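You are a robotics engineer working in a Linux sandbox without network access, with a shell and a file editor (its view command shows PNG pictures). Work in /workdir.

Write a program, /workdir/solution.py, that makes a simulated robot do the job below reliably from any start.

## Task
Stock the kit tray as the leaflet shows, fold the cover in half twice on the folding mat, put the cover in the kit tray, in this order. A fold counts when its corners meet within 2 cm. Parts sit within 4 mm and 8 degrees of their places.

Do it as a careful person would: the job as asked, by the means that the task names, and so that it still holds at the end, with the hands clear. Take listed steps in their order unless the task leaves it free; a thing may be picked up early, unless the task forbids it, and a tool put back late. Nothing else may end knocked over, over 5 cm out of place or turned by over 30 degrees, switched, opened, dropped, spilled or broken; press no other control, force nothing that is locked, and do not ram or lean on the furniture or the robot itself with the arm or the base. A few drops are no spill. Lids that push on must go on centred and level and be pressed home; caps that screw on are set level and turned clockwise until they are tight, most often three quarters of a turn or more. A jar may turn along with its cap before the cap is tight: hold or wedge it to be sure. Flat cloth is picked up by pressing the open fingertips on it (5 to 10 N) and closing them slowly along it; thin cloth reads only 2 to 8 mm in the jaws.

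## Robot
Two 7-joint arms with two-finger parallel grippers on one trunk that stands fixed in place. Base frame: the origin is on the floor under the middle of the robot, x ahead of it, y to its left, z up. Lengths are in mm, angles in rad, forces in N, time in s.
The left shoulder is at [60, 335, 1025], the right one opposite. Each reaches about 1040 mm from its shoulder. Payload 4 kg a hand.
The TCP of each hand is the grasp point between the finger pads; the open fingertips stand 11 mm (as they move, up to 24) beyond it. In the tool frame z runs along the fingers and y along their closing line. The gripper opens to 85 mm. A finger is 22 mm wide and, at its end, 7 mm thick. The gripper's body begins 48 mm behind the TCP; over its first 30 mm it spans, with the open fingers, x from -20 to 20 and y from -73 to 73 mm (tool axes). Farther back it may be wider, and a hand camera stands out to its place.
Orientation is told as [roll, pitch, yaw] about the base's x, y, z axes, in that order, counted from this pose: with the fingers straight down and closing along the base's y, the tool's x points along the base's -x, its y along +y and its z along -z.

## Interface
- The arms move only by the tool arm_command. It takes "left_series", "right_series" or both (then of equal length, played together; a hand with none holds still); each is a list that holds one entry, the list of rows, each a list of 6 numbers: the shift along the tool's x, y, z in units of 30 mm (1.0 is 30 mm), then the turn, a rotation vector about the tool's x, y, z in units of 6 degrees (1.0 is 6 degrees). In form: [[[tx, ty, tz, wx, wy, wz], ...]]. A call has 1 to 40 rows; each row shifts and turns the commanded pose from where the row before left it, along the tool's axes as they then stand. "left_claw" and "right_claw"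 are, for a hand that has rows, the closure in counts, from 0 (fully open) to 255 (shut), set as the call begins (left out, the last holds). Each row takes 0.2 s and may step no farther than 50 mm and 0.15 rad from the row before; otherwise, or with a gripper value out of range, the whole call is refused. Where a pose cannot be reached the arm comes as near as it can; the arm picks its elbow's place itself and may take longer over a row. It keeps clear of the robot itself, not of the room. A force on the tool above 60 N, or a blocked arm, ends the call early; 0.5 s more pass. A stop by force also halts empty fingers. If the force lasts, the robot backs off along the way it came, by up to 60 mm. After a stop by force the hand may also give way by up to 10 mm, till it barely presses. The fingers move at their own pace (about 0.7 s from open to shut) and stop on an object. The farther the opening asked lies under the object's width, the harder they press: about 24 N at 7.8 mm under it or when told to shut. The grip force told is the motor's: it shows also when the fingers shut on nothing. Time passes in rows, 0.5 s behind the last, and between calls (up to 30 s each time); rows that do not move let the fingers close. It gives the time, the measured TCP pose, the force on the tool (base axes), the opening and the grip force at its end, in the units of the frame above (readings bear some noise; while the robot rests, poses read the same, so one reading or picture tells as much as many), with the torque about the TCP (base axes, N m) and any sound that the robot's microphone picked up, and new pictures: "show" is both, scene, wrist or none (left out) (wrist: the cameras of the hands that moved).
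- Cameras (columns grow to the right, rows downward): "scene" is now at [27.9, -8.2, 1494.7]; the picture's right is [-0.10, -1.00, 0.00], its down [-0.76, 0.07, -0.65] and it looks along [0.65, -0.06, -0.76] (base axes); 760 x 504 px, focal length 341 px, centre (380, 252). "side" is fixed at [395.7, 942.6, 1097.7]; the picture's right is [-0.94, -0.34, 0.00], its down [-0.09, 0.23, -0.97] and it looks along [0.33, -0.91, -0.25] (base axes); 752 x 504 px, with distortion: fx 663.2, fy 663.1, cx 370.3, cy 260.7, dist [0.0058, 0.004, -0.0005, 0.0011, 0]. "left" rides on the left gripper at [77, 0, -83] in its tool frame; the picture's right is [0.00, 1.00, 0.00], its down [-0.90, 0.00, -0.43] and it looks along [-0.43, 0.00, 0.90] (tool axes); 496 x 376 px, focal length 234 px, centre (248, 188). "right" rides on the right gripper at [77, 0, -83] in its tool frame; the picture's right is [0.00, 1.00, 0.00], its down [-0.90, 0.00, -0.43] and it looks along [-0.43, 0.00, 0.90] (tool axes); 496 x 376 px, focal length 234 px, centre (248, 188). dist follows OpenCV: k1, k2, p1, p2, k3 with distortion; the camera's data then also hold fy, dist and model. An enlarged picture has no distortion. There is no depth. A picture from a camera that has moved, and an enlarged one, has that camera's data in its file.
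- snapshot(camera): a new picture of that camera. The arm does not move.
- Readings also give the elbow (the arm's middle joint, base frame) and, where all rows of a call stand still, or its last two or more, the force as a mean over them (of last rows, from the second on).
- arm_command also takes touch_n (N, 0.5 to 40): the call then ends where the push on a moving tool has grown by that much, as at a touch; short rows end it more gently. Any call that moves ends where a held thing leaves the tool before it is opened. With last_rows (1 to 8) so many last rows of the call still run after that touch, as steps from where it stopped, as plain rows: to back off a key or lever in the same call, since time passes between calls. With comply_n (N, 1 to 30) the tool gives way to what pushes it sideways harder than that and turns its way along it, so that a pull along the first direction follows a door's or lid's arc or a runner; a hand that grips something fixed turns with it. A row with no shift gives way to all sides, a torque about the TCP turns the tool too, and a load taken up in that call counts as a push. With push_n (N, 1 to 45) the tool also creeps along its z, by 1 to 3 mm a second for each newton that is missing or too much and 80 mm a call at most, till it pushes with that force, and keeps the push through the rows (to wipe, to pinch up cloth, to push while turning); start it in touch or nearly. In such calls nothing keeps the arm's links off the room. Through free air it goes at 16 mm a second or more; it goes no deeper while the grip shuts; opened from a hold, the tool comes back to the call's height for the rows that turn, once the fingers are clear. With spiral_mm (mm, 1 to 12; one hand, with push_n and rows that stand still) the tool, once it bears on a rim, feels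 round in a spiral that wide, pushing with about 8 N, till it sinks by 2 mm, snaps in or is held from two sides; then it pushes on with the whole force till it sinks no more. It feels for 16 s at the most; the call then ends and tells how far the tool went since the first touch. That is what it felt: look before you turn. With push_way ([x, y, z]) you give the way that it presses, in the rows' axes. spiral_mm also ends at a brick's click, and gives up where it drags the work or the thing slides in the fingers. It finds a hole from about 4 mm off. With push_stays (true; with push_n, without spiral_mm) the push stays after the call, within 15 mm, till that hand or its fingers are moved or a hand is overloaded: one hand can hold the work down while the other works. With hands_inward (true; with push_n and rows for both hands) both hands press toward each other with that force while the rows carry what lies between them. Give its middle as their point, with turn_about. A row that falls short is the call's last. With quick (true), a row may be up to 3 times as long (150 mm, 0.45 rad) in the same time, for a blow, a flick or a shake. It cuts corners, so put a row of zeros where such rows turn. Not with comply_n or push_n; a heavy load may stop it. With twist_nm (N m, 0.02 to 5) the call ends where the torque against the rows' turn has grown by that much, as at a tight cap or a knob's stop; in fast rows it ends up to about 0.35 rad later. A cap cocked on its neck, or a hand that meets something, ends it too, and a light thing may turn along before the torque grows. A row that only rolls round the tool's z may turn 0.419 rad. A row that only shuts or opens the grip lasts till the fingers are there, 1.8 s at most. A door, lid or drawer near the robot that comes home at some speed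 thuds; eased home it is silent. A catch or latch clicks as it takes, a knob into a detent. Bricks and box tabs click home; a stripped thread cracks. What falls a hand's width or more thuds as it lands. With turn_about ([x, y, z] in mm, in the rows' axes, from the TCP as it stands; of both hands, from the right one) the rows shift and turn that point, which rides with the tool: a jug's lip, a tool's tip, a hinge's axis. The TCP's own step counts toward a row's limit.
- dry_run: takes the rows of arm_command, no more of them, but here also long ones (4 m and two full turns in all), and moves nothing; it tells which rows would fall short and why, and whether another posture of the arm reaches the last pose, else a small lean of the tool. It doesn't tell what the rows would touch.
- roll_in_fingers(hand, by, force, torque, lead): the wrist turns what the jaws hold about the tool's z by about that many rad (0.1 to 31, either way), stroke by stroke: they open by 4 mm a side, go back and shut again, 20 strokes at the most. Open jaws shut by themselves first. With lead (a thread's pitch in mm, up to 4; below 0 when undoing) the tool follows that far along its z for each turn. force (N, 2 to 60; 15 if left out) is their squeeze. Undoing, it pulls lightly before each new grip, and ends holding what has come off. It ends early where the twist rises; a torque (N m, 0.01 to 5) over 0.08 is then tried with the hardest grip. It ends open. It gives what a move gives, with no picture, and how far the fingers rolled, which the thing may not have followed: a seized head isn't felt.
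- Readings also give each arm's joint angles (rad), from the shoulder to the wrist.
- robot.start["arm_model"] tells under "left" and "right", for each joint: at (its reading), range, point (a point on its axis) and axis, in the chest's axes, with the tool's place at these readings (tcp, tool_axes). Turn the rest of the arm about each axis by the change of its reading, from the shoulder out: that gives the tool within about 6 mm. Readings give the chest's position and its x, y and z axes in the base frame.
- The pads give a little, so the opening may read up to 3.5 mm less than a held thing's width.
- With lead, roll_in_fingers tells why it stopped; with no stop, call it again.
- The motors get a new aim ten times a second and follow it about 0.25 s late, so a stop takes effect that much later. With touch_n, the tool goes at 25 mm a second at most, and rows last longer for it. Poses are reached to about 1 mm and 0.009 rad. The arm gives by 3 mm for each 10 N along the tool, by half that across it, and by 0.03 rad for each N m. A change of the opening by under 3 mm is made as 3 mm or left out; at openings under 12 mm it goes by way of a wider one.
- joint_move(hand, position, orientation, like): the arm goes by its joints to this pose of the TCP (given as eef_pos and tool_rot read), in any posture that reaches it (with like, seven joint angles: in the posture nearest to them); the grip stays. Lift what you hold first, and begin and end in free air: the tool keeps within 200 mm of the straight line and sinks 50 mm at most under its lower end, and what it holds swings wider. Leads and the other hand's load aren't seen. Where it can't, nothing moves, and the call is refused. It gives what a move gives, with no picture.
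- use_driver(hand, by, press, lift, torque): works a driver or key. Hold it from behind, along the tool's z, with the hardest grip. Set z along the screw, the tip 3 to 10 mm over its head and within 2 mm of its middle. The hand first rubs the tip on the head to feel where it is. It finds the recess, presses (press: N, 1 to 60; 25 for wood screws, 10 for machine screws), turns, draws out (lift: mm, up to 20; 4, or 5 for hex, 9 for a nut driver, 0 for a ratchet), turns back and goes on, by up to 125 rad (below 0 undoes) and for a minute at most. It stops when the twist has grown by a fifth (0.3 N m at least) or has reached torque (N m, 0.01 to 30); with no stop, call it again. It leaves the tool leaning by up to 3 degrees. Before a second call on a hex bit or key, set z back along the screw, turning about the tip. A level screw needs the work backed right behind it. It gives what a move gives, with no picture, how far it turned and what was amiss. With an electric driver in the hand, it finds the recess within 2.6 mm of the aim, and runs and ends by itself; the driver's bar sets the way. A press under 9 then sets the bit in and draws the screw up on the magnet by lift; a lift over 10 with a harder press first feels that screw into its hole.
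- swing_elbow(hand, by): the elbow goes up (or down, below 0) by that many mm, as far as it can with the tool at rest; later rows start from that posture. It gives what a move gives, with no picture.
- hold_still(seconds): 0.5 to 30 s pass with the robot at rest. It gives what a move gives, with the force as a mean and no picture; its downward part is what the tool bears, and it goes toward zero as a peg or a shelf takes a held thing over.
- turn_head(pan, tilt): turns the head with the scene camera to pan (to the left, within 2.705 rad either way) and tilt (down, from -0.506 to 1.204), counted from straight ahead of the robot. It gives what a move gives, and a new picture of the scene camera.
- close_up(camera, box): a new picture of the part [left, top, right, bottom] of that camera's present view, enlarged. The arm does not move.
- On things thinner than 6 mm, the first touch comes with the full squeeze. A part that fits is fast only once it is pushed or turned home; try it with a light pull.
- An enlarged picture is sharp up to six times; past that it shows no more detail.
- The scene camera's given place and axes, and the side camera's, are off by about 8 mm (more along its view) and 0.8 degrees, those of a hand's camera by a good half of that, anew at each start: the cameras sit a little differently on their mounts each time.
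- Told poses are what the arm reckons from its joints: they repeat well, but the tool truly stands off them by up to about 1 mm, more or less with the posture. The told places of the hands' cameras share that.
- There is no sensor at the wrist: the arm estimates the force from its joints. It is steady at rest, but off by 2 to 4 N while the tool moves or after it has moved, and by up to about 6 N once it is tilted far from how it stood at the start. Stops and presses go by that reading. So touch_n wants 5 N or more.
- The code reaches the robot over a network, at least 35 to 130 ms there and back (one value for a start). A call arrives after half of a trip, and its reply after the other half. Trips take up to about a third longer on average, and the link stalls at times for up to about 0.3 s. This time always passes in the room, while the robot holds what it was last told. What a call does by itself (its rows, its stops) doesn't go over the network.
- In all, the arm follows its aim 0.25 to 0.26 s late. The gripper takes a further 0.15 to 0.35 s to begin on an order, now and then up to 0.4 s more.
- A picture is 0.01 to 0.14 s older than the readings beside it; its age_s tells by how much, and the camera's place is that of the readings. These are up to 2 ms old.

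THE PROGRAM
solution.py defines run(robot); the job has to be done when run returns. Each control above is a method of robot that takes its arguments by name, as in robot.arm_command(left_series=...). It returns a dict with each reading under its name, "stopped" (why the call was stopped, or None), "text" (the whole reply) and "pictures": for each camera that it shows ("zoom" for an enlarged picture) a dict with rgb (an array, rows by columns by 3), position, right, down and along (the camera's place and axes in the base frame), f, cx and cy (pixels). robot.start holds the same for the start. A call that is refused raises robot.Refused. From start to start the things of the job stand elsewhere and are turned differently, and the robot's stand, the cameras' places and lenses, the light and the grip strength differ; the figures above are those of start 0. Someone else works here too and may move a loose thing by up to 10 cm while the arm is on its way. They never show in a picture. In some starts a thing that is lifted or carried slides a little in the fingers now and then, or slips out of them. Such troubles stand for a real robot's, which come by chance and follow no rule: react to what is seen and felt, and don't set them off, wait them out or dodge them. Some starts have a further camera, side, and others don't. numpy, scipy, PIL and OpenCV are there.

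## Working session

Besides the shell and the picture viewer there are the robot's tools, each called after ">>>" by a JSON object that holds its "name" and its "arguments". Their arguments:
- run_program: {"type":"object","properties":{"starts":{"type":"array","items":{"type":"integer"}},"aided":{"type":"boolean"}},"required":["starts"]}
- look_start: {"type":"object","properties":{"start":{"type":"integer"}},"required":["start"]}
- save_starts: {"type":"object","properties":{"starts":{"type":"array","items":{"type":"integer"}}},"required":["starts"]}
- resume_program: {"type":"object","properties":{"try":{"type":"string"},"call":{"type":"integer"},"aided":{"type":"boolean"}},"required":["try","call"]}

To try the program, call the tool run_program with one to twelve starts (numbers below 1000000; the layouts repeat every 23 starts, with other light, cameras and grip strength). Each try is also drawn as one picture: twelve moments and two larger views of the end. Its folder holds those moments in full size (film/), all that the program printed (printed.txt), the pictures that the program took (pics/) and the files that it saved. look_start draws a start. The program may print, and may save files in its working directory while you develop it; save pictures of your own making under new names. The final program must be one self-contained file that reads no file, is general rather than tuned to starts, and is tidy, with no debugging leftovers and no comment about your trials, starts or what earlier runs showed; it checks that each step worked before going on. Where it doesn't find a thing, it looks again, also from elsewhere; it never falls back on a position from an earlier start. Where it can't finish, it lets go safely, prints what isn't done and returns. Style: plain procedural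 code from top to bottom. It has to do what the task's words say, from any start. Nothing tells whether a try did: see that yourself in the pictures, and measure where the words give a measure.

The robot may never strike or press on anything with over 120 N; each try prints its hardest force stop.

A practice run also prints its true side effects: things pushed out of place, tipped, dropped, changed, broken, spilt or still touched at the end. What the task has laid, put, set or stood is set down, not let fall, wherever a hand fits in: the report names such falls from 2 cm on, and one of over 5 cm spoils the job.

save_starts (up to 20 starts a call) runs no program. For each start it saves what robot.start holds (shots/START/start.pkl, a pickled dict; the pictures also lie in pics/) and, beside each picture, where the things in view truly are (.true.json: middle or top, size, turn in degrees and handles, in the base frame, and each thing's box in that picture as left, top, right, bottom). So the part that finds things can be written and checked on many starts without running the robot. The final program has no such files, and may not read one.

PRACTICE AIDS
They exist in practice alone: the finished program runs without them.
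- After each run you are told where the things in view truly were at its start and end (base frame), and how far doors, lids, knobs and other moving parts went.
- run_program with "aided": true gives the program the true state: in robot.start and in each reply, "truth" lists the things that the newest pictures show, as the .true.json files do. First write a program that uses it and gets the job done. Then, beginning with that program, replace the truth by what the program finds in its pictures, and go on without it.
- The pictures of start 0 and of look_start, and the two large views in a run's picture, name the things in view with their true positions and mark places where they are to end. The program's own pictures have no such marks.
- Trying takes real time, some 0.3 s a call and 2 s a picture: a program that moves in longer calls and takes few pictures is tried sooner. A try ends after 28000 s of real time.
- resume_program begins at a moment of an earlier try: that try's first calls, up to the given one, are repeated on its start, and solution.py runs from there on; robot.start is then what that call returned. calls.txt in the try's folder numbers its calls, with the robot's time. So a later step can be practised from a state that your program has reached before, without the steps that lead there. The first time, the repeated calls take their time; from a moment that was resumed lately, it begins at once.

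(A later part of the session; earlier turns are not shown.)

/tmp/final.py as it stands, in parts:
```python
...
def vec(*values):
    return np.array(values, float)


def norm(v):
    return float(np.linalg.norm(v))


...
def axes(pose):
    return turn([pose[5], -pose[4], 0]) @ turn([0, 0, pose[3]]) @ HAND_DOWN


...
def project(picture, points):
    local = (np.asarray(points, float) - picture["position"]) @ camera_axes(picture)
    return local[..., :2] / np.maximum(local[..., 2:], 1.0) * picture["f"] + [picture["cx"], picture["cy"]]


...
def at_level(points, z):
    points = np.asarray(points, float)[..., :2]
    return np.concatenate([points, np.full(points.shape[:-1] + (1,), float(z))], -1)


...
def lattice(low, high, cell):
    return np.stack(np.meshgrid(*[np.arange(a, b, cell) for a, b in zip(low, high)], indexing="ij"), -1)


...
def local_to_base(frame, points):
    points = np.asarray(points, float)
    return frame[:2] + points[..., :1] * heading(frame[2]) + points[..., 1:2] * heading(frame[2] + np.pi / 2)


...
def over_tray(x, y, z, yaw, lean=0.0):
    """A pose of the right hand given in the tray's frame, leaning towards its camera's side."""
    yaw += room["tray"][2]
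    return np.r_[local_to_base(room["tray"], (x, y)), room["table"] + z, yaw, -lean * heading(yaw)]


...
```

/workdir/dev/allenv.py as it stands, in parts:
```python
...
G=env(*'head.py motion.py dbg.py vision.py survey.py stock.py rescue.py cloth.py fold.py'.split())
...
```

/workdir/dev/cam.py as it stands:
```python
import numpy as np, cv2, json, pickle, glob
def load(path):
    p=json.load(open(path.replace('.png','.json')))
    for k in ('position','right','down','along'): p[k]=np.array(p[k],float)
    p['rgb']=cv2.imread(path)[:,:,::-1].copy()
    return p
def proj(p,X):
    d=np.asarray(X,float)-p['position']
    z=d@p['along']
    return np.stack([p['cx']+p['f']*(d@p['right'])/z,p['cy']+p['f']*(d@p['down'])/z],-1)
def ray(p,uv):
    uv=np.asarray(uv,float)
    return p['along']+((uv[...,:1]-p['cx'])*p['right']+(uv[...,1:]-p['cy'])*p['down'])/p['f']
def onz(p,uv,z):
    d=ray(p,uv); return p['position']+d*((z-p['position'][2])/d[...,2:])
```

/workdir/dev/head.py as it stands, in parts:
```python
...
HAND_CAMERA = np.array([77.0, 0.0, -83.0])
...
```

```bash
cd /workdir/dev; python t_face2.py 051 052 053 054 055 | cut -c1-170; cat > t_reg.py <<'E'
import sys,glob,re,numpy as np
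def pts(l): return np.array(eval(re.search(r'\[\[.*?\]\]',l).group(0)),float)
rows=[]
for pat in sys.argv[1:]:
  for d in sorted(glob.glob('/workdir/runs/%s*'%pat)):
    try: L=open(d+'/log.txt').read().split('\n')
    except OSError: continue
    for i,l in enumerate(L):
        if l.startswith('C flat'):
            o=pts(l); c=o.mean(0)
            idx=[int(np.argmax((o-c)[:,:2]@w)) for w in ((-1,-1),(1,-1),(1,1),(-1,1))]
            hang=[];strip=None
            for s in L[i+1:i+70]:
                if s.startswith('== spread'): break
                if s.startswith('C strip'): strip=pts(s)[idx]; break
                if s.startswith('      cover'):
                    p=pts(s)[idx]
                    if p[:,2].min()>760 or p[:,2].max()<725: hang.append(p)
            if strip is None or len(hang)<2: continue
            h=hang[0]; h2=hang[-1]
            rows.append([1 if (idx[1]-idx[0])%4==1 else -1, h[1,2]-h[0,2], h[2,2]-h[3,2], h[1,1]-h[0,1], h[2,1]-h[3,1], h2[1,2]-h2[0,2], h2[2,2]-h2[3,2],h2[1,1]-h2[0,1], h2[2,1]-h2[3,1], strip[1,1]-strip[0,1], strip[2,1]-strip[3,1]])
R=np.array(rows); np.set_printoptions(precision=2,suppress=True,linewidth=200)
print(len(R))
for f in (1,-1):
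    r=R[R[:,0]==f]; print(f,len(r),r.mean(0),r.std(0),sep='\n')
for name,x,y in (('hang1',R[:,1]-R[:,2],(R[:,3]+R[:,4])/2),('hang2',R[:,5]-R[:,6],(R[:,7]+R[:,8])/2),('strip',R[:,5]-R[:,6],(R[:,9]+R[:,10])/2)):
    A=np.c_[np.ones(len(R)),R[:,0],x]; c=np.linalg.lstsq(A,y,rcond=None)[0]; res=y-A@c
    print(name,c,'res',res.std(),'se',np.sqrt(np.diag(np.linalg.inv(A.T@A)))*res.std(),'xstd',x.std())
E
python t_reg.py 050 051 052 053 054 055
```

```text
acw 051/102  i3 diag -4 strip R  +7, -2, -6 L +13, -1,-10 | roll - FR-NR  +4, -2, +1 FL-NL  +9,+10, -4 FL-FR -16,-11, -5 gap 32
acw 051/103  i1 diag -1 strip R  +0, -2, -4 L  +9, -4, -8 | roll - FR-NR  -1, +0, +2 FL-NL  +1, +1, -2 FL-FR  -1, -2, +0 gap 5
acw 051/105  i3 diag-29 strip R  +5, -7, -9 L +16, -8,-17 | roll - FR-NR  +7,+17, +0 FL-NL +10, +3,-21 FL-FR +14, -7, +3 gap 27
acw 051/107  i1 diag +0 strip R  +1, -8, -1 L  +6, -2, -2 | roll - FR-NR  +4,+13, +2 FL-NL  +2, +0, +0 FL-FR  -2, -2, +1 gap 13
acw 051/108  i1 diag -3 strip R  +7,-13, -7 L  -8,-17,-15 | roll - FR-NR  -5, -3, +2 FL-NL  -3, -5, -3 FL-FR +12, +3, +9 gap 20
acw 051/109  i3 diag-11 strip R  +1, -7, -2 L  +3, +0, -4 | roll - FR-NR  +7,+16, +2 FL-NL  +2, +4, -3 FL-FR  -4, -2, -1 gap 17
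acw 051/110  i1 diag-21 strip R  +1,-13,-15 L  +3, -1, -1 | roll - FR-NR  -1, +6, +7 FL-NL  +5, +4, -3 FL-FR  -5, -3, -1 gap 14
acw 051/111  i1 diag-12 strip R  +8, -8,-16 L  +1, -4, -1 | roll - FR-NR  -3, +3, +4 FL-NL  +5, +2, +1 FL-FR +14, +7, -2 gap 15
acw 052/112  i3 diag +5 strip R  +3, -2, -4 L  +2, +0, -1 | roll - FR-NR  +2, +4, +0 FL-NL  +1, +4, -1 FL-FR +15,+17, -5 gap 27
acw 052/113  i1 diag-11 strip R -15, -7,-18 L  +2, +0, +0 | roll - FR-NR -19, +6,+10 FL-NL +11,+11, +1 FL-FR +37,+37, -9 gap 53
acw 052/116  i1 diag-16 strip R  +5,-15,-29 L +14, -3,-12 | roll - FR-NR  +4,+19, +6 FL-NL  -1, -1, -9 FL-FR +26,+31, -6 gap 60
acw 052/117  i1 diag -3 strip R  +9, -6,-26 L  +4, -3, -6 | roll - FR-NR  -1, +0, +2 FL-NL  +2, -1, -8 FL-FR +19,+16, +2 gap 26
acw 052/118  i1 diag -2 strip R  +4, -6, +0 L  +0, -4, +0 | roll - FR-NR  +0, +2, +2 FL-NL  -1, -3, -1 FL-FR  -1, -1, +2 gap 6
acw 052/123  i1 diag-10 strip R  +5, -6,-16 L +15, +1,-14 | roll - FR-NR  -1, +2, +2 FL-NL  +5, +0,-17 FL-FR  +8, +3, +0 gap 19
acw 052/124  i1 diag-16 strip R  -2,-13, +1 L  +7, +1, -6 | roll - FR-NR  -1,+16, -8 FL-NL  +1,+10, -7 FL-FR +62,+36, -2 gap 80
acw 053/125  i1 diag-28 strip R  +2,-12, +2 L +10, -7,-12 | roll 0.60 FR-NR  +5,+17, -4 FL-NL +11, -3,-10 FL-FR +10,-13,+14 gap 26
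acw 053/125  i1 diag-15 strip R  +2, -8, +4 L  +5,-12, -6 | roll 0.38 FR-NR +11,+15, -2 FL-NL  +1, -3, -3 FL-FR  -9, -9,+11 gap 18
acw 053/125  i3 diag-20 strip R  +6, -7,-19 L +13, -1,-19 | roll 0.60 FR-NR +18, +9, -4 FL-NL  -6, -2, -9 FL-FR -20, +4, +0 gap 20
acw 053/128  i3 diag -3 strip R  +4, -6, -3 L  -4, -8, -2 | roll 0.22 FR-NR  +7,+15, +0 FL-NL  -2, -3, -1 FL-FR  -2, -3, +3 gap 17
acw 053/128  i3 diag -7 strip R  +7, -5, -1 L  -1,-10, -3 | roll 0.13 FR-NR +11,+14, +0 FL-NL  -1, -3, +0 FL-FR -16, -1, +2 gap 17
acw 053/129  i1 diag -4 strip R  +6, -7, +1 L +11, -5,-12 | roll 0.14 FR-NR +11,+16, +1 FL-NL  +3, -2, -5 FL-FR  -7, -1, +0 gap 19
acw 053/131  i1 diag +3 strip R  +2,-11, +4 L  -7,-11,-32
acw 053/131  i1 diag -5 strip R  +1, -5, +0 L  +3, -6, -6 | roll 0.60 FR-NR  +9,+19, -7 FL-NL  +2, -2, -2 FL-FR  -8,-13, +7 gap 22
acw 053/131  i3 diag -9 strip R  +5,-17, -4 L  +0,-11,-27
acw 053/131  i3 diag-12 strip R  -1,-14, -9 L  -6, -8,-17
acw 053/131  i3 diag-13 strip R  +5,-18, -2 L  +0,-13,-21
acw 053/131  i3 diag-12 strip R  +6,-11, -4 L  +5, -8,-11 | roll 1.32 FR-NR  -2, +0, +4 FL-NL  +3, +0, -1 FL-FR -39,-48,-14 gap 65
acw 053/136  i1 diag -4 strip R  +5, -7, +3 L  +1, -6, -1 | roll 0.60 FR-NR  +9,+21, -1 FL-NL  +1, -2, -2 FL-FR  -9,-14, +3 gap 22
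acw 053/136  i1 diag -6 strip R  +4, -7, +3 L  +0,-10, -1 | roll 0.10 FR-NR  +7,+18, -1 FL-NL  +2, -3, -1 FL-FR  +0, +0, +2 gap 21
acw 053/136  i1 diag -3 strip R  +1, -6, -1 L  +1, -7, -1 | roll 0.10 FR-NR  +9,+19, -2 FL-NL  +1, -3, -1 FL-FR  -6, -2, +1 gap 21
acw 054/138  i1 diag-10 strip R  +6,-11, -4 L  -6,-19,-10 | roll 1.45 FR-NR  +6,+16, +1 FL-NL  +2, -5, -4 FL-FR  -3,-24, +8 gap 25
acw 054/138  i1 diag-22 strip R +12, -7,-33 L  +6,-14, +0 | roll 1.45 FR-NR +26, -3, +9 FL-NL +15, +8, +5 FL-FR -21,-12, +5 gap 41
acw 054/139  i3 diag -8 strip R  +2,-38,-17 L  +2, -3, -1 | roll 0.90 FR-NR  +1, -1, +2 FL-NL +13,+12, +6 FL-FR +13,+14, +9 gap 22
acw 054/140  i1 diag -1 strip R +10, -8, -1 L +10, -3, -7 | roll 0.63 FR-NR +38,+17, +2 FL-NL  -1, -2,-10 FL-FR -30, +6, -2 gap 41
acw 054/147  i3 diag +1 strip R +10, -4, -4 L +13, -5, -7 | roll 1.45 FR-NR +10,+13, +4 FL-NL  +5, +4, -2 FL-FR  +0, -1, +1 gap 16
acw 054/147  i3 diag -4 strip R +16, -8,-13 L +12, -2, -7 | roll 1.45 FR-NR  +8,+16, +0 FL-NL  +2, +5, -1 FL-FR  +3, -3, +2 gap 17
acw 054/148  i3 diag-36 strip R  +4,-19,-20 L  +6, -4, -2 | roll 1.45 FR-NR  -4, -6, +5 FL-NL  +2, +1, -1 FL-FR  +9,+18, -2 gap 20
acw 054/154  i3 diag-20 strip R  -9,-21, -9 L -14,-23,-31
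acw 054/155  i3 diag-19 strip R  +0,-13,-10 L  +9, -2, -4 | roll 0.96 FR-NR  +1, +0, +2 FL-NL  +6, +2, -2 FL-FR +10,+14, -1 gap 17
acw 054/158  i3 diag -5 strip R  +5,-10, +2 L  +1, -4, -1 | roll 1.45 FR-NR  +7,+19, -5 FL-NL  +4, +2, -1 FL-FR  +1, -5, +2 gap 20
acw 055/160  i1 diag-15 strip R  +1, -3, -5 L  +7, -2, -2 | roll 0.58 FR-NR +10,+19, +2 FL-NL  +2, +1, -5 FL-FR  -6,-10, -2 gap 21
acw 055/163  i3 diag -8 strip R  +8, -5,-10 L  +5,-10, -1 | roll 0.35 FR-NR  +0,+22, +6 FL-NL  +4, +4, +3 FL-FR +30,-15, +6 gap 34
acw 055/163  i3 diag-13 strip R  +7, -4,-12 L  +4,-11, -1 | roll 0.85 FR-NR  +8,+17, +5 FL-NL +15, +6, +5 FL-FR  -7,-22, +7 gap 35
acw 055/163  i3 diag-13 strip R  +5,-14,-12 L  +0, -8, -1
acw 055/163  i3 diag-10 strip R  +9, -8, -9 L  +2,-10, +2 | roll 0.35 FR-NR  -8, -3, +7 FL-NL  -3, -9, +3 FL-FR  +6,-19, +6 gap 25
acw 055/165  i1 diag+10 strip R  +3, -7,-10 L  +5, -5, -2 | roll 0.35 FR-NR +11,+17, +0 FL-NL  +0, -2, -4 FL-FR  -5, -4, +0 gap 20
acw 055/166  i1 diag-20 strip R  +2,-16, +0 L  +0,-11,-15 | roll 0.97 FR-NR -13, +3, +5 FL-NL  -2, -6, -6 FL-FR -26,-39, -7 gap 53
acw 055/167  i1 diag -4 strip R +12, -2,-23 L +13, -2,-12 | roll 0.35 FR-NR  +6,+17, -1 FL-NL  +2, +1, -7 FL-FR  +0, -1, +2 gap 18
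acw 055/167  i1 diag-10 strip R  +3, -3,-15 L +16, -3,-11 | roll 0.35 FR-NR +11,+16, +0 FL-NL  +5, +0, -7 FL-FR  -7, +0, +0 gap 19
cw  051/102  i2 diag +0 strip R  +5,+10, +0 L  +8, +4, -3 | roll - FR-NR  +0, -1, +1 FL-NL +10,+22, +2 FL-FR -13, -4, +1 gap 35
cw  051/104  i0 diag -2 strip R +11, +1,-12 L  +2, +3, -1 | roll - FR-NR  -2, -3, +1 FL-NL  +7,+22, +3 FL-FR  +0, +0, +2 gap 26
cw  051/105  i0 diag +0 strip R  +7, -4, -8 L  +5, +3, -2 | roll - FR-NR +24, +1, +3 FL-NL  +2,+13, +0 FL-FR -41,-13,-10 gap 51
cw  051/105  i2 diag +6 strip R  +3, +6, -8 L  +3, +8, +0 | roll - FR-NR  +2, -4, +2 FL-NL +10,+21,+13 FL-FR  +2, +0,+13 gap 26
cw  051/106  i2 diag +5 strip R  +3, +9, -1 L +10, +7,-21 | roll - FR-NR  -2, -4, +0 FL-NL +10,+27, -3 FL-FR -13, +0,+10 gap 41
cw  051/106  i2 diag +3 strip R  +8, +7, +0 L  +3, +1, -3 | roll - FR-NR  +8, -1, +1 FL-NL  +3,+16, +4 FL-FR -15, -4, +4 gap 26
cw  051/107  i2 diag+15 strip R  +8, +4,-12 L  +8, +6, -8 | roll - FR-NR  +4, -2,+10 FL-NL +10,+24, +5 FL-FR -14, -1, -4 gap 35
cw  051/107  i2 diag+17 strip R -10,+10, -5 L  +8,+10,-14 | roll - FR-NR  -5, -8, +3 FL-NL  +5,+21, +1 FL-FR  -5, +6, +1 gap 27
cw  051/108  i2 diag+19 strip R +11, +2,-10 L  +3, +4,-20 | roll - FR-NR  -1, -2,+13 FL-NL  +7,+22, +1 FL-FR  -9, -6, +2 gap 37
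cw  051/110  i2 diag +5 strip R  +5, +5, -2 L  +9, +3,-12 | roll - FR-NR  +3, -4, +2 FL-NL  +5,+22,+10 FL-FR -14, -2,+10 gap 32
cw  052/114  i2 diag+15 strip R  +7,+12, -7 L  +0, +3, -2 | roll - FR-NR  +6, -4, +5 FL-NL  -1, +9, -1 FL-FR +27,+42, -2 gap 50
cw  052/115  i2 diag+19 strip R  +9, +5, -4 L  +4, +3,-15 | roll - FR-NR  +9, -2,+13 FL-NL  -1, +7, -3 FL-FR +24,+40, -8 gap 50
cw  052/119  i2 diag -5 strip R  +0, -1, -1 L +11, +5,-24 | roll - FR-NR  +2, +2, +0 FL-NL  -1,+12,-12 FL-FR  +7,+12, +3 gap 18
cw  052/120  i2 diag+37 strip R  -2,+11, -6 L  -9,+17, -8 | roll - FR-NR +12, +1,+11 FL-NL -10,+15, -1 FL-FR +16,+34,-10 gap 44
cw  052/121  i2 diag +8 strip R  +7,+12, -3 L  +8, +2,-10 | roll - FR-NR  +8, -4, +6 FL-NL  +0, +6, -6 FL-FR +26,+48, -6 gap 55
cw  053/125  i2 diag+31 strip R +10,+12, -7 L  +3, +8,-12 | roll 0.60 FR-NR  +6, -3, +8 FL-NL  +0,+15, -3 FL-FR  -8, -1, +4 gap 24
cw  053/125  i0 diag +2 strip R  +6, +3,-12 L  +0, +3, -4 | roll 0.60 FR-NR  +0, -2, +9 FL-NL  -2,+11, +0 FL-FR -10, -2, -2 gap 18
cw  053/127  i0 diag +4 strip R  -1, +4, -1 L +13, +5,-11 | roll 0.60 FR-NR  +7, +4, +1 FL-NL  +3,+17, -3 FL-FR -11, -7, +3 gap 28
cw  053/130  i2 diag+25 strip R +13,+13, -4 L  +2, +3, -8 | roll 0.60 FR-NR +10, -3, +8 FL-NL  +4,+15, +1 FL-FR -37, -3, -1 gap 44
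cw  053/130  i0 diag+45 strip R  +9, +6, -6 L  +5,+10,-18 | roll 0.60 FR-NR  +5, -1, +4 FL-NL  -1,+19, -7 FL-FR -15, -6, -3 gap 28
cw  053/131  i0 diag +5 strip R +10, +4,-13 L  +5, +3, -1 | roll 0.60 FR-NR  -4, -1, +7 FL-NL  +6, +1,-14 FL-FR  +8,-18, -6 gap 25
cw  053/133  i2 diag+18 strip R  +1, +4, -4 L  +8, +9,-23 | roll 0.60 FR-NR  +2, +0, +2 FL-NL  +2,+16,-17 FL-FR -13, -4, +0 gap 30
cw  053/134  i2 diag+12 strip R +14, +2, -6 L  +1, +2, -3 | roll 0.60 FR-NR  -1, +0, +6 FL-NL  +1,+14, +1 FL-FR  -6, +1, +0 gap 16
cw  053/135  i0 diag +9 strip R +13,-13, +4 L  +2, -7,-40
cw  053/135  i0 diag+16 strip R  +6, +5, -5 L  +6, +5,-12 | roll 0.60 FR-NR  +3, +0, +1 FL-NL  +1,+13, -2 FL-FR -15, -2, +1 gap 22
cw  054/137  i2 diag -1 strip R  +1, +2, -1 L  +9, +7, -6 | roll 0.35 FR-NR  +1, +2, +1 FL-NL  -1,+11, -4 FL-FR  +1, +4, +0 gap 11
cw  054/137  i2 diag+15 strip R  +4,+12, +2 L +10,+15,-16 | roll 0.05 FR-NR  +3, -3, +1 FL-NL  -7,+13, +3 FL-FR  -9, -6,+14 gap 25
cw  054/141  i2 diag +1 strip R  +9, +1, -8 L  +6, +6, -6 | roll 0.35 FR-NR  +1, +1, +1 FL-NL  +2,+13,-11 FL-FR -11, -2, -3 gap 21
cw  054/141  i0 diag+22 strip R +13,+10,-15 L +15, +6,-20 | roll 0.10 FR-NR +138,+81, +9 FL-NL +173,+98, -9 FL-FR +38,+15, -9 gap 200
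cw  054/144  i2 diag +0 strip R -10,+10, -1 L  +9, +9, -9
cw  054/144  i2 diag -1 strip R -14,+10, -7 L +12, +8, -8
cw  054/144  i2 diag +8 strip R  -3,+12, -9 L +10, +9,-10 | roll 0.96 FR-NR  -4,-11, +8 FL-NL  +6,+14, +5 FL-FR  -8, +0, +3 gap 31
cw  054/145  i0 diag +7 strip R  +7, -2, -6 L +13,+14,-28 | roll 0.10 FR-NR  -4, +3, +3 FL-NL  -2, +9,-19 FL-FR -28,-14, -5 gap 39
cw  054/145  i0 diag+11 strip R  +1, +4, +0 L  +8,+11,-26 | roll 0.10 FR-NR  +0, -1, +2 FL-NL  -3,+10,-22 FL-FR -23, -8, -6 gap 32
cw  054/154  i2 diag+16 strip R  -5,+18, +4 L +10,+14, -7 | roll 0.10 FR-NR  +2, +1, +1 FL-NL  +0,+16, +0 FL-FR  -6, +6, +9 gap 16
cw  054/158  i0 diag+39 strip R +15, +3,-10 L  -4, +4,-23 | roll 0.55 FR-NR +12, +0,+12 FL-NL  +0,+19, -5 FL-FR -17, -4, -1 gap 28
cw  055/159  i2 diag -1 strip R  +8, +1, -5 L +11, +4, -8 | roll 0.35 FR-NR +11, +7, +5 FL-NL  +2,+10,-13 FL-FR -11, +0, -3 gap 19
cw  055/161  i2 diag+24 strip R -12,+15,-17 L  +5,+15,-11
cw  055/161  i2 diag +6 strip R +16, +5,-17 L +14, +1,-15 | roll 0.35 FR-NR  +5, +1, +5 FL-NL  +3,+11, -7 FL-FR -14, +1, -4 gap 19
cw  055/162  i2 diag+15 strip R +11, +6,-11 L +11, +6,-13 | roll 0.35 FR-NR  +1, -1,+11 FL-NL  -1,+14, -3 FL-FR  +7, +4, -4 gap 17
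cw  055/166  i0 diag+22 strip R +19,+10, -1 L  +2, +4,-17 | roll 0.35 FR-NR  +7, +1, +1 FL-NL  -2,+10,-15 FL-FR -10, +3, +0 gap 18
cw  055/168  i0 diag+11 strip R  +7, +0,-15 L  -1,+10, +1 | roll 0.35 FR-NR  +1, +1, +6 FL-NL  +2,+12, +6 FL-FR  -1, +1, +5 gap 13
cw  055/169  i2 diag+24 strip R +13, +6,-13 L  +0, +7, +0 | roll 0.35 FR-NR  -1, +2, +3 FL-NL  -1,+12, +2 FL-FR  -6, +0, +1 gap 13
cw  055/170  i0 diag+12 strip R  +1, +6, -3 L  +3, +3, -6 | roll 0.35 FR-NR  +1, -2, +2 FL-NL  +1,+13, +3 FL-FR  -9, -6,+10 gap 24
100
1
53
[ 1.    0.23  1.19 -9.85 -8.02  0.47  1.   -9.25 -8.23 -9.26 -6.34]
[ 0.    6.73 10.31  7.69  5.65  6.27 10.6   6.52  5.41  6.1   5.2 ]
-1
47
[-1.    6.34  0.21  7.72  6.28  5.36  0.49  8.68  6.34  5.23  5.74]
[0.   9.52 6.16 7.61 5.68 9.34 6.16 7.26 5.34 5.48 4.46]
hang1 [-0.81 -8.18 -0.06] res 5.1956834728275405 se [0.53 0.54 0.04] xstd 13.14355735712368
hang2 [-0.46 -8.32 -0.07] res 4.8844782183058255 se [0.5  0.5  0.04] xstd 12.873612546600896
strip [-0.84 -7.03 -0.14] res 3.9275502170132404 se [0.4  0.4  0.03] xstd 12.873612546600896
```

```bash
cd /workdir/dev; cat allenv.py data.py names.py mk.sh; cat t_mock.py; cat > t_cover.py <<'E'
from allenv import *
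G['room'].update(tray=vec(778,-348,0),table=740.)
def cam(x,y,h,lean=0.3,yaw=-np.pi):
    pose=over_tray(x,y,h,yaw,lean); A=axes(pose)
    return dict(position=pose[:3]+A@HAND_CAMERA,right=A@vec(0,1,0),down=A@vec(-0.9,0,-0.43),along=A@vec(-0.43,0,0.9),f=234,cx=248,cy=188)
def cover(views,h):
    g=lattice((-290,-310),(151,351),30.)
    P=at_level(local_to_base(G['room']['tray'],g),765)
    n=0
    for x,y in views:
        c=cam(x,y,h); px=project(c,P); d=P-c['position']; el=-d[...,2]/np.linalg.norm(d,axis=-1)
        n=n+((px[...,0]>20)&(px[...,0]<476)&(px[...,1]>20)&(px[...,1]<356)&(el>0.72)&~((px[...,1]>255)&(abs(px[...,0]-248)>50)&(abs(px[...,0]-248)<170)))
    print('     '+' '.join('%4d'%v for v in g[0,::-1,1]))
    for i in range(len(g))[::-1]: print('%4d '%g[i,0,0]+' '.join('%4d'%v for v in n[i,::-1]))
A=((-275,-150),(-275,0),(-275,170),(-130,0))
cover(A,300)
cover(A+((-90,-170),(-60,150),(-60,260),(-250,290)),300)
E
python t_cover.py
```

```text
from data import *
from t_view import room_of
G=env(*'head.py motion.py dbg.py vision.py survey.py stock.py rescue.py cloth.py fold.py'.split())
G['LOG']=lambda *a: print('   ',*a) if G.get('VERB') else None
globals().update({k:v for k,v in G.items() if not k.startswith('__') and k not in('M','C','P')})
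import json,glob,sys,cv2,numpy as np
sys.path.insert(0,'/workdir/dev')
from cam import load
from sheet import sheet
np.set_printoptions(precision=2,suppress=True,linewidth=200)
def calls(run):
    """list of (call dict, {cam: picture})"""
    out=[]; files=sorted(glob.glob(run+'/pics/*.png')); nums=sorted({int(f.split('/')[-1].split('_')[0]) for f in files})
    C=[json.loads(l) for l in open(run+'/calls.jsonl')]
    if len(nums)==len(C)+1: C=[{'n':0,'tag':'start','truth':None}]+C
    assert len(nums)==len(C),(len(nums),len(C))
    class L(dict):
        def __getitem__(s,k): return load(dict.__getitem__(s,k))
    return [(c,L({f.split('_')[-1][:-4]:f for f in files if int(f.split('/')[-1].split('_')[0])==n})) for c,n in zip(C,nums)]
def env(*files):
    g={}
    for f in files: exec(compile(open('/workdir/dev/'+f).read(),f,'exec'),g)
    return g
M={0:192,1:142,6:192,9:292,11:192,14:192,22:242,2:192,3:192,4:192,5:192,7:242,8:242,10:292,12:242,13:192,15:192,16:92,17:242,18:192,19:192,20:292,21:292}
"""undefined / unused names in a file"""
import ast, sys, builtins, symtable
src=open(sys.argv[1]).read()
top=symtable.symtable(src,'f','exec')
defined={s.get_name() for s in top.get_symbols() if s.is_assigned() or s.is_imported() or s.is_namespace()}
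used=set()
def walk(t):
    for s in t.get_symbols():
        if s.is_referenced() and (s.is_global() or t is top):
            used.add(s.get_name())
            if s.get_name() not in defined and not hasattr(builtins,s.get_name()): print('UNDEFINED',s.get_name(),'in',t.get_name())
        if t is not top and s.is_local() and not s.is_referenced() and s.get_name() not in('_','.0'):
            def free(c): return any((x.get_name()==s.get_name() and x.is_free()) for x in c.get_symbols()) or any(free(k) for k in c.get_children())
            if not any(free(c) for c in t.get_children()): print('unused local',s.get_name(),'in',t.get_name())
    for c in t.get_children(): walk(c)
walk(top)
print('unused globals',sorted(defined-used))
#!/bin/bash
cd /workdir; cat "$@" > solution.py; python3 -m py_compile solution.py; date
# kinematic mock: checks that the cloth routines run and stay in reach
from data import *
from cam import load
import pickle
g=env('head.py','motion.py','vision.py','survey.py','stock.py','cloth.py'); room=g['room']; now=g['now']
from scipy.spatial.transform import Rotation
g.update(LOG=print,TAG=print,SHOW=lambda *a:None)
P={'left':np.array([430,600,1000,np.pi,0,0.]),'right':np.array([430,-300,1000,-np.pi,0,0.])}; W={'left':36,'right':36}
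g['here']=lambda h:P[h].copy(); g['measured']=lambda h:(P[h][:3].copy(),g['axes'](P[h])); g['opening']=lambda h:W[h]
def move(robot,goals,grip=None,**k):
    for h,p in goals.items():
        p=np.atleast_2d(p)
        for q in p:
            if not g['within_reach'](h,q): print('UNREACH',h,q)
        P[h]=p[-1].astype(float) if 'touch_n' not in k else P[h]+np.r_[0,20 if h=='left' else -20,0,0,0,0]
        if V: print('   ',h,p.round(1).tolist())
    for h,w in (grip or {}).items(): W[h]=max(w,2)
    return True
def stay(robot,hs,n,grip=None,**k):
    for h,w in (grip or {}).items(): W[h]=max(w,2)
g.update(move=move,stay=stay,zoom_on=lambda *a:None); V=0
g.update(STROKE=36,FOLD2=(32,21,.6),STOW=(60,36),snap=lambda *a:None,edge_near=lambda p,q,o:q); now.update(left_force=[0,0,0],right_force=[0,0,0])
for m in (92,192,292):
    room.update(table=740.,mat=np.array([718,m,0.]),scene=None,tray=np.array([778,m-540,0.]))
    def out(s,n):
        f='/workdir/runs/006_start%d/pics/%03d_zoom.png'%(s,n); pic=load(f); pic['rgb']=np.float32(pic['rgb'])
        return g['cover_outline'](pic,np.array([460,-100]),np.array([1000,510]))+(0,m-192)
    g['view_cover']=lambda r:out(0,16)
    print(m,g['trail_out'](None,out(0,6)),g['lay_out'](None,False))
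    print(g['take_edge'](None,out(0,30),[np.array([555,m-150]),np.array([550,m+290])]),g['lay_out'](None,True)); g['give_up_hold'](None)
    print(g['lies_flat'](out(0,30)))
    V=m==292 and len(sys.argv)>1
    Q=lambda x0,x1,y0,y1:np.array([[x0,m+y0],[x1,m+y0],[x1,m+y1],[x0,m+y1]],float)
    print(g['first_fold'](None,Q(522,866,-236,176)),g['second_fold'](None,Q(680,850,-236,176)),g['stow_cover'](None,Q(680,850,-245,-40)))
    print(g['first_fold'](None,Q(512,924,-237,107)),g['second_fold'](None,Q(700,906,-237,107)),g['stow_cover'](None,Q(700,906,-245,-75)))
      350  320  290  260  230  200  170  140  110   80   50   20  -10  -40  -70 -100 -130 -160 -190 -220 -250 -280 -310
 130    0    0    0    0    0    0    0    0    0    0    0    0    0    0    0    0    0    0    0    0    0    0    0
 100    0    0    1    1    1    1    1    1    1    1    1    1    1    1    1    1    1    1    1    1    1    1    1
  70    0    1    1    1    1    1    1    1    1    1    1    1    1    1    1    1    1    1    1    1    1    1    1
  40    0    1    1    1    1    1    1    1    1    1    1    1    1    1    1    1    1    1    1    1    1    1    1
  10    0    1    1    1    1    1    1    1    1    1    1    1    1    1    1    1    1    1    1    1    1    1    1
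 -20    1    1    1    1    1    1    1    1    1    1    1    1    1    1    1    1    1    1    1    1    1    1    1
 -50    2    2    3    3    3    3    3    4    4    4    4    4    4    4    4    4    4    3    3    3    3    3    3
 -80    2    3    3    3    3    3    4    4    4    4    4    4    4    4    4    4    4    4    3    3    3    3    3
-110    2    3    3    3    3    3    4    4    4    4    4    4    4    4    4    4    4    4    3    3    3    3    3
-140    3    3    3    3    3    4    4    4    4    4    4    4    4    4    4    4    4    4    3    3    3    3    3
-170    3    3    3    3    3    4    4    4    4    4    4    4    4    4    4    4    4    4    3    3    3    3    3
-200    2    3    3    3    3    4    4    4    4    4    4    4    4    4    4    4    4    4    3    3    3    3    3
-230    2    3    3    3    3    4    4    4    4    4    4    4    4    4    4    4    4    4    4    3    3    3    3
-260    2    2    3    2    2    3    3    3    3    4    4    4    4    4    4    3    3    3    3    2    2    2    3
-290    2    2    2    2    2    3    3    3    3    4    4    4    4    4    4    3    3    3    2    2    2    2    2
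      350  320  290  260  230  200  170  140  110   80   50   20  -10  -40  -70 -100 -130 -160 -190 -220 -250 -280 -310
 130    2    2    2    2    2    2    2    3    3    3    3    3    3    3    3    2    2    2    1    1    1    1    1
 100    2    2    3    3    3    3    3    4    4    4    4    4    4    4    4    3    3    3    3    2    2    2    2
  70    2    3    3    3    3    3    4    4    4    4    4    4    4    4    4    3    3    3    3    2    2    2    2
  40    2    3    3    3    3    3    4    4    4    4    4    4    4    4    4    3    3    3    3    2    2    2    2
  10    2    3    3    3    3    3    4    4    4    4    4    4    4    4    4    3    3    3    3    2    2    2    2
 -20    4    4    4    4    4    4    5    5    5    5    5    5    5    4    4    4    3    3    3    2    2    2    2
 -50    5    5    6    6    6    6    7    8    8    8    8    8    8    8    7    7    6    5    5    4    4    4    4
 -80    5    6    6    6    6    6    8    8    8    8    8    8    8    8    7    6    6    6    5    4    4    4    4
-110    5    6    6    6    6    6    8    8    8    8    8    8    8    8    7    6    6    6    5    4    4    4    4
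-140    6    6    6    6    6    7    8    8    8    8    8    8    8    8    7    6    6    6    4    4    4    4    4
-170    6    6    6    6    6    7    7    8    8    8    8    8    8    8    6    6    6    6    4    4    4    4    4
-200    3    5    5    5    6    7    6    7    7    7    6    6    6    7    6    5    5    6    4    4    4    4    4
-230    3    5    5    5    6    7    6    7    6    6    5    5    5    5    5    5    5    5    5    4    4    3    3
-260    3    4    5    4    5    6    5    5    5    6    5    5    5    5    4    4    4    4    4    3    3    2    3
-290    3    4    4    4    5    6    5    5    5    6    5    5    5    5    4    4    4    4    3    3    3    2    2
```

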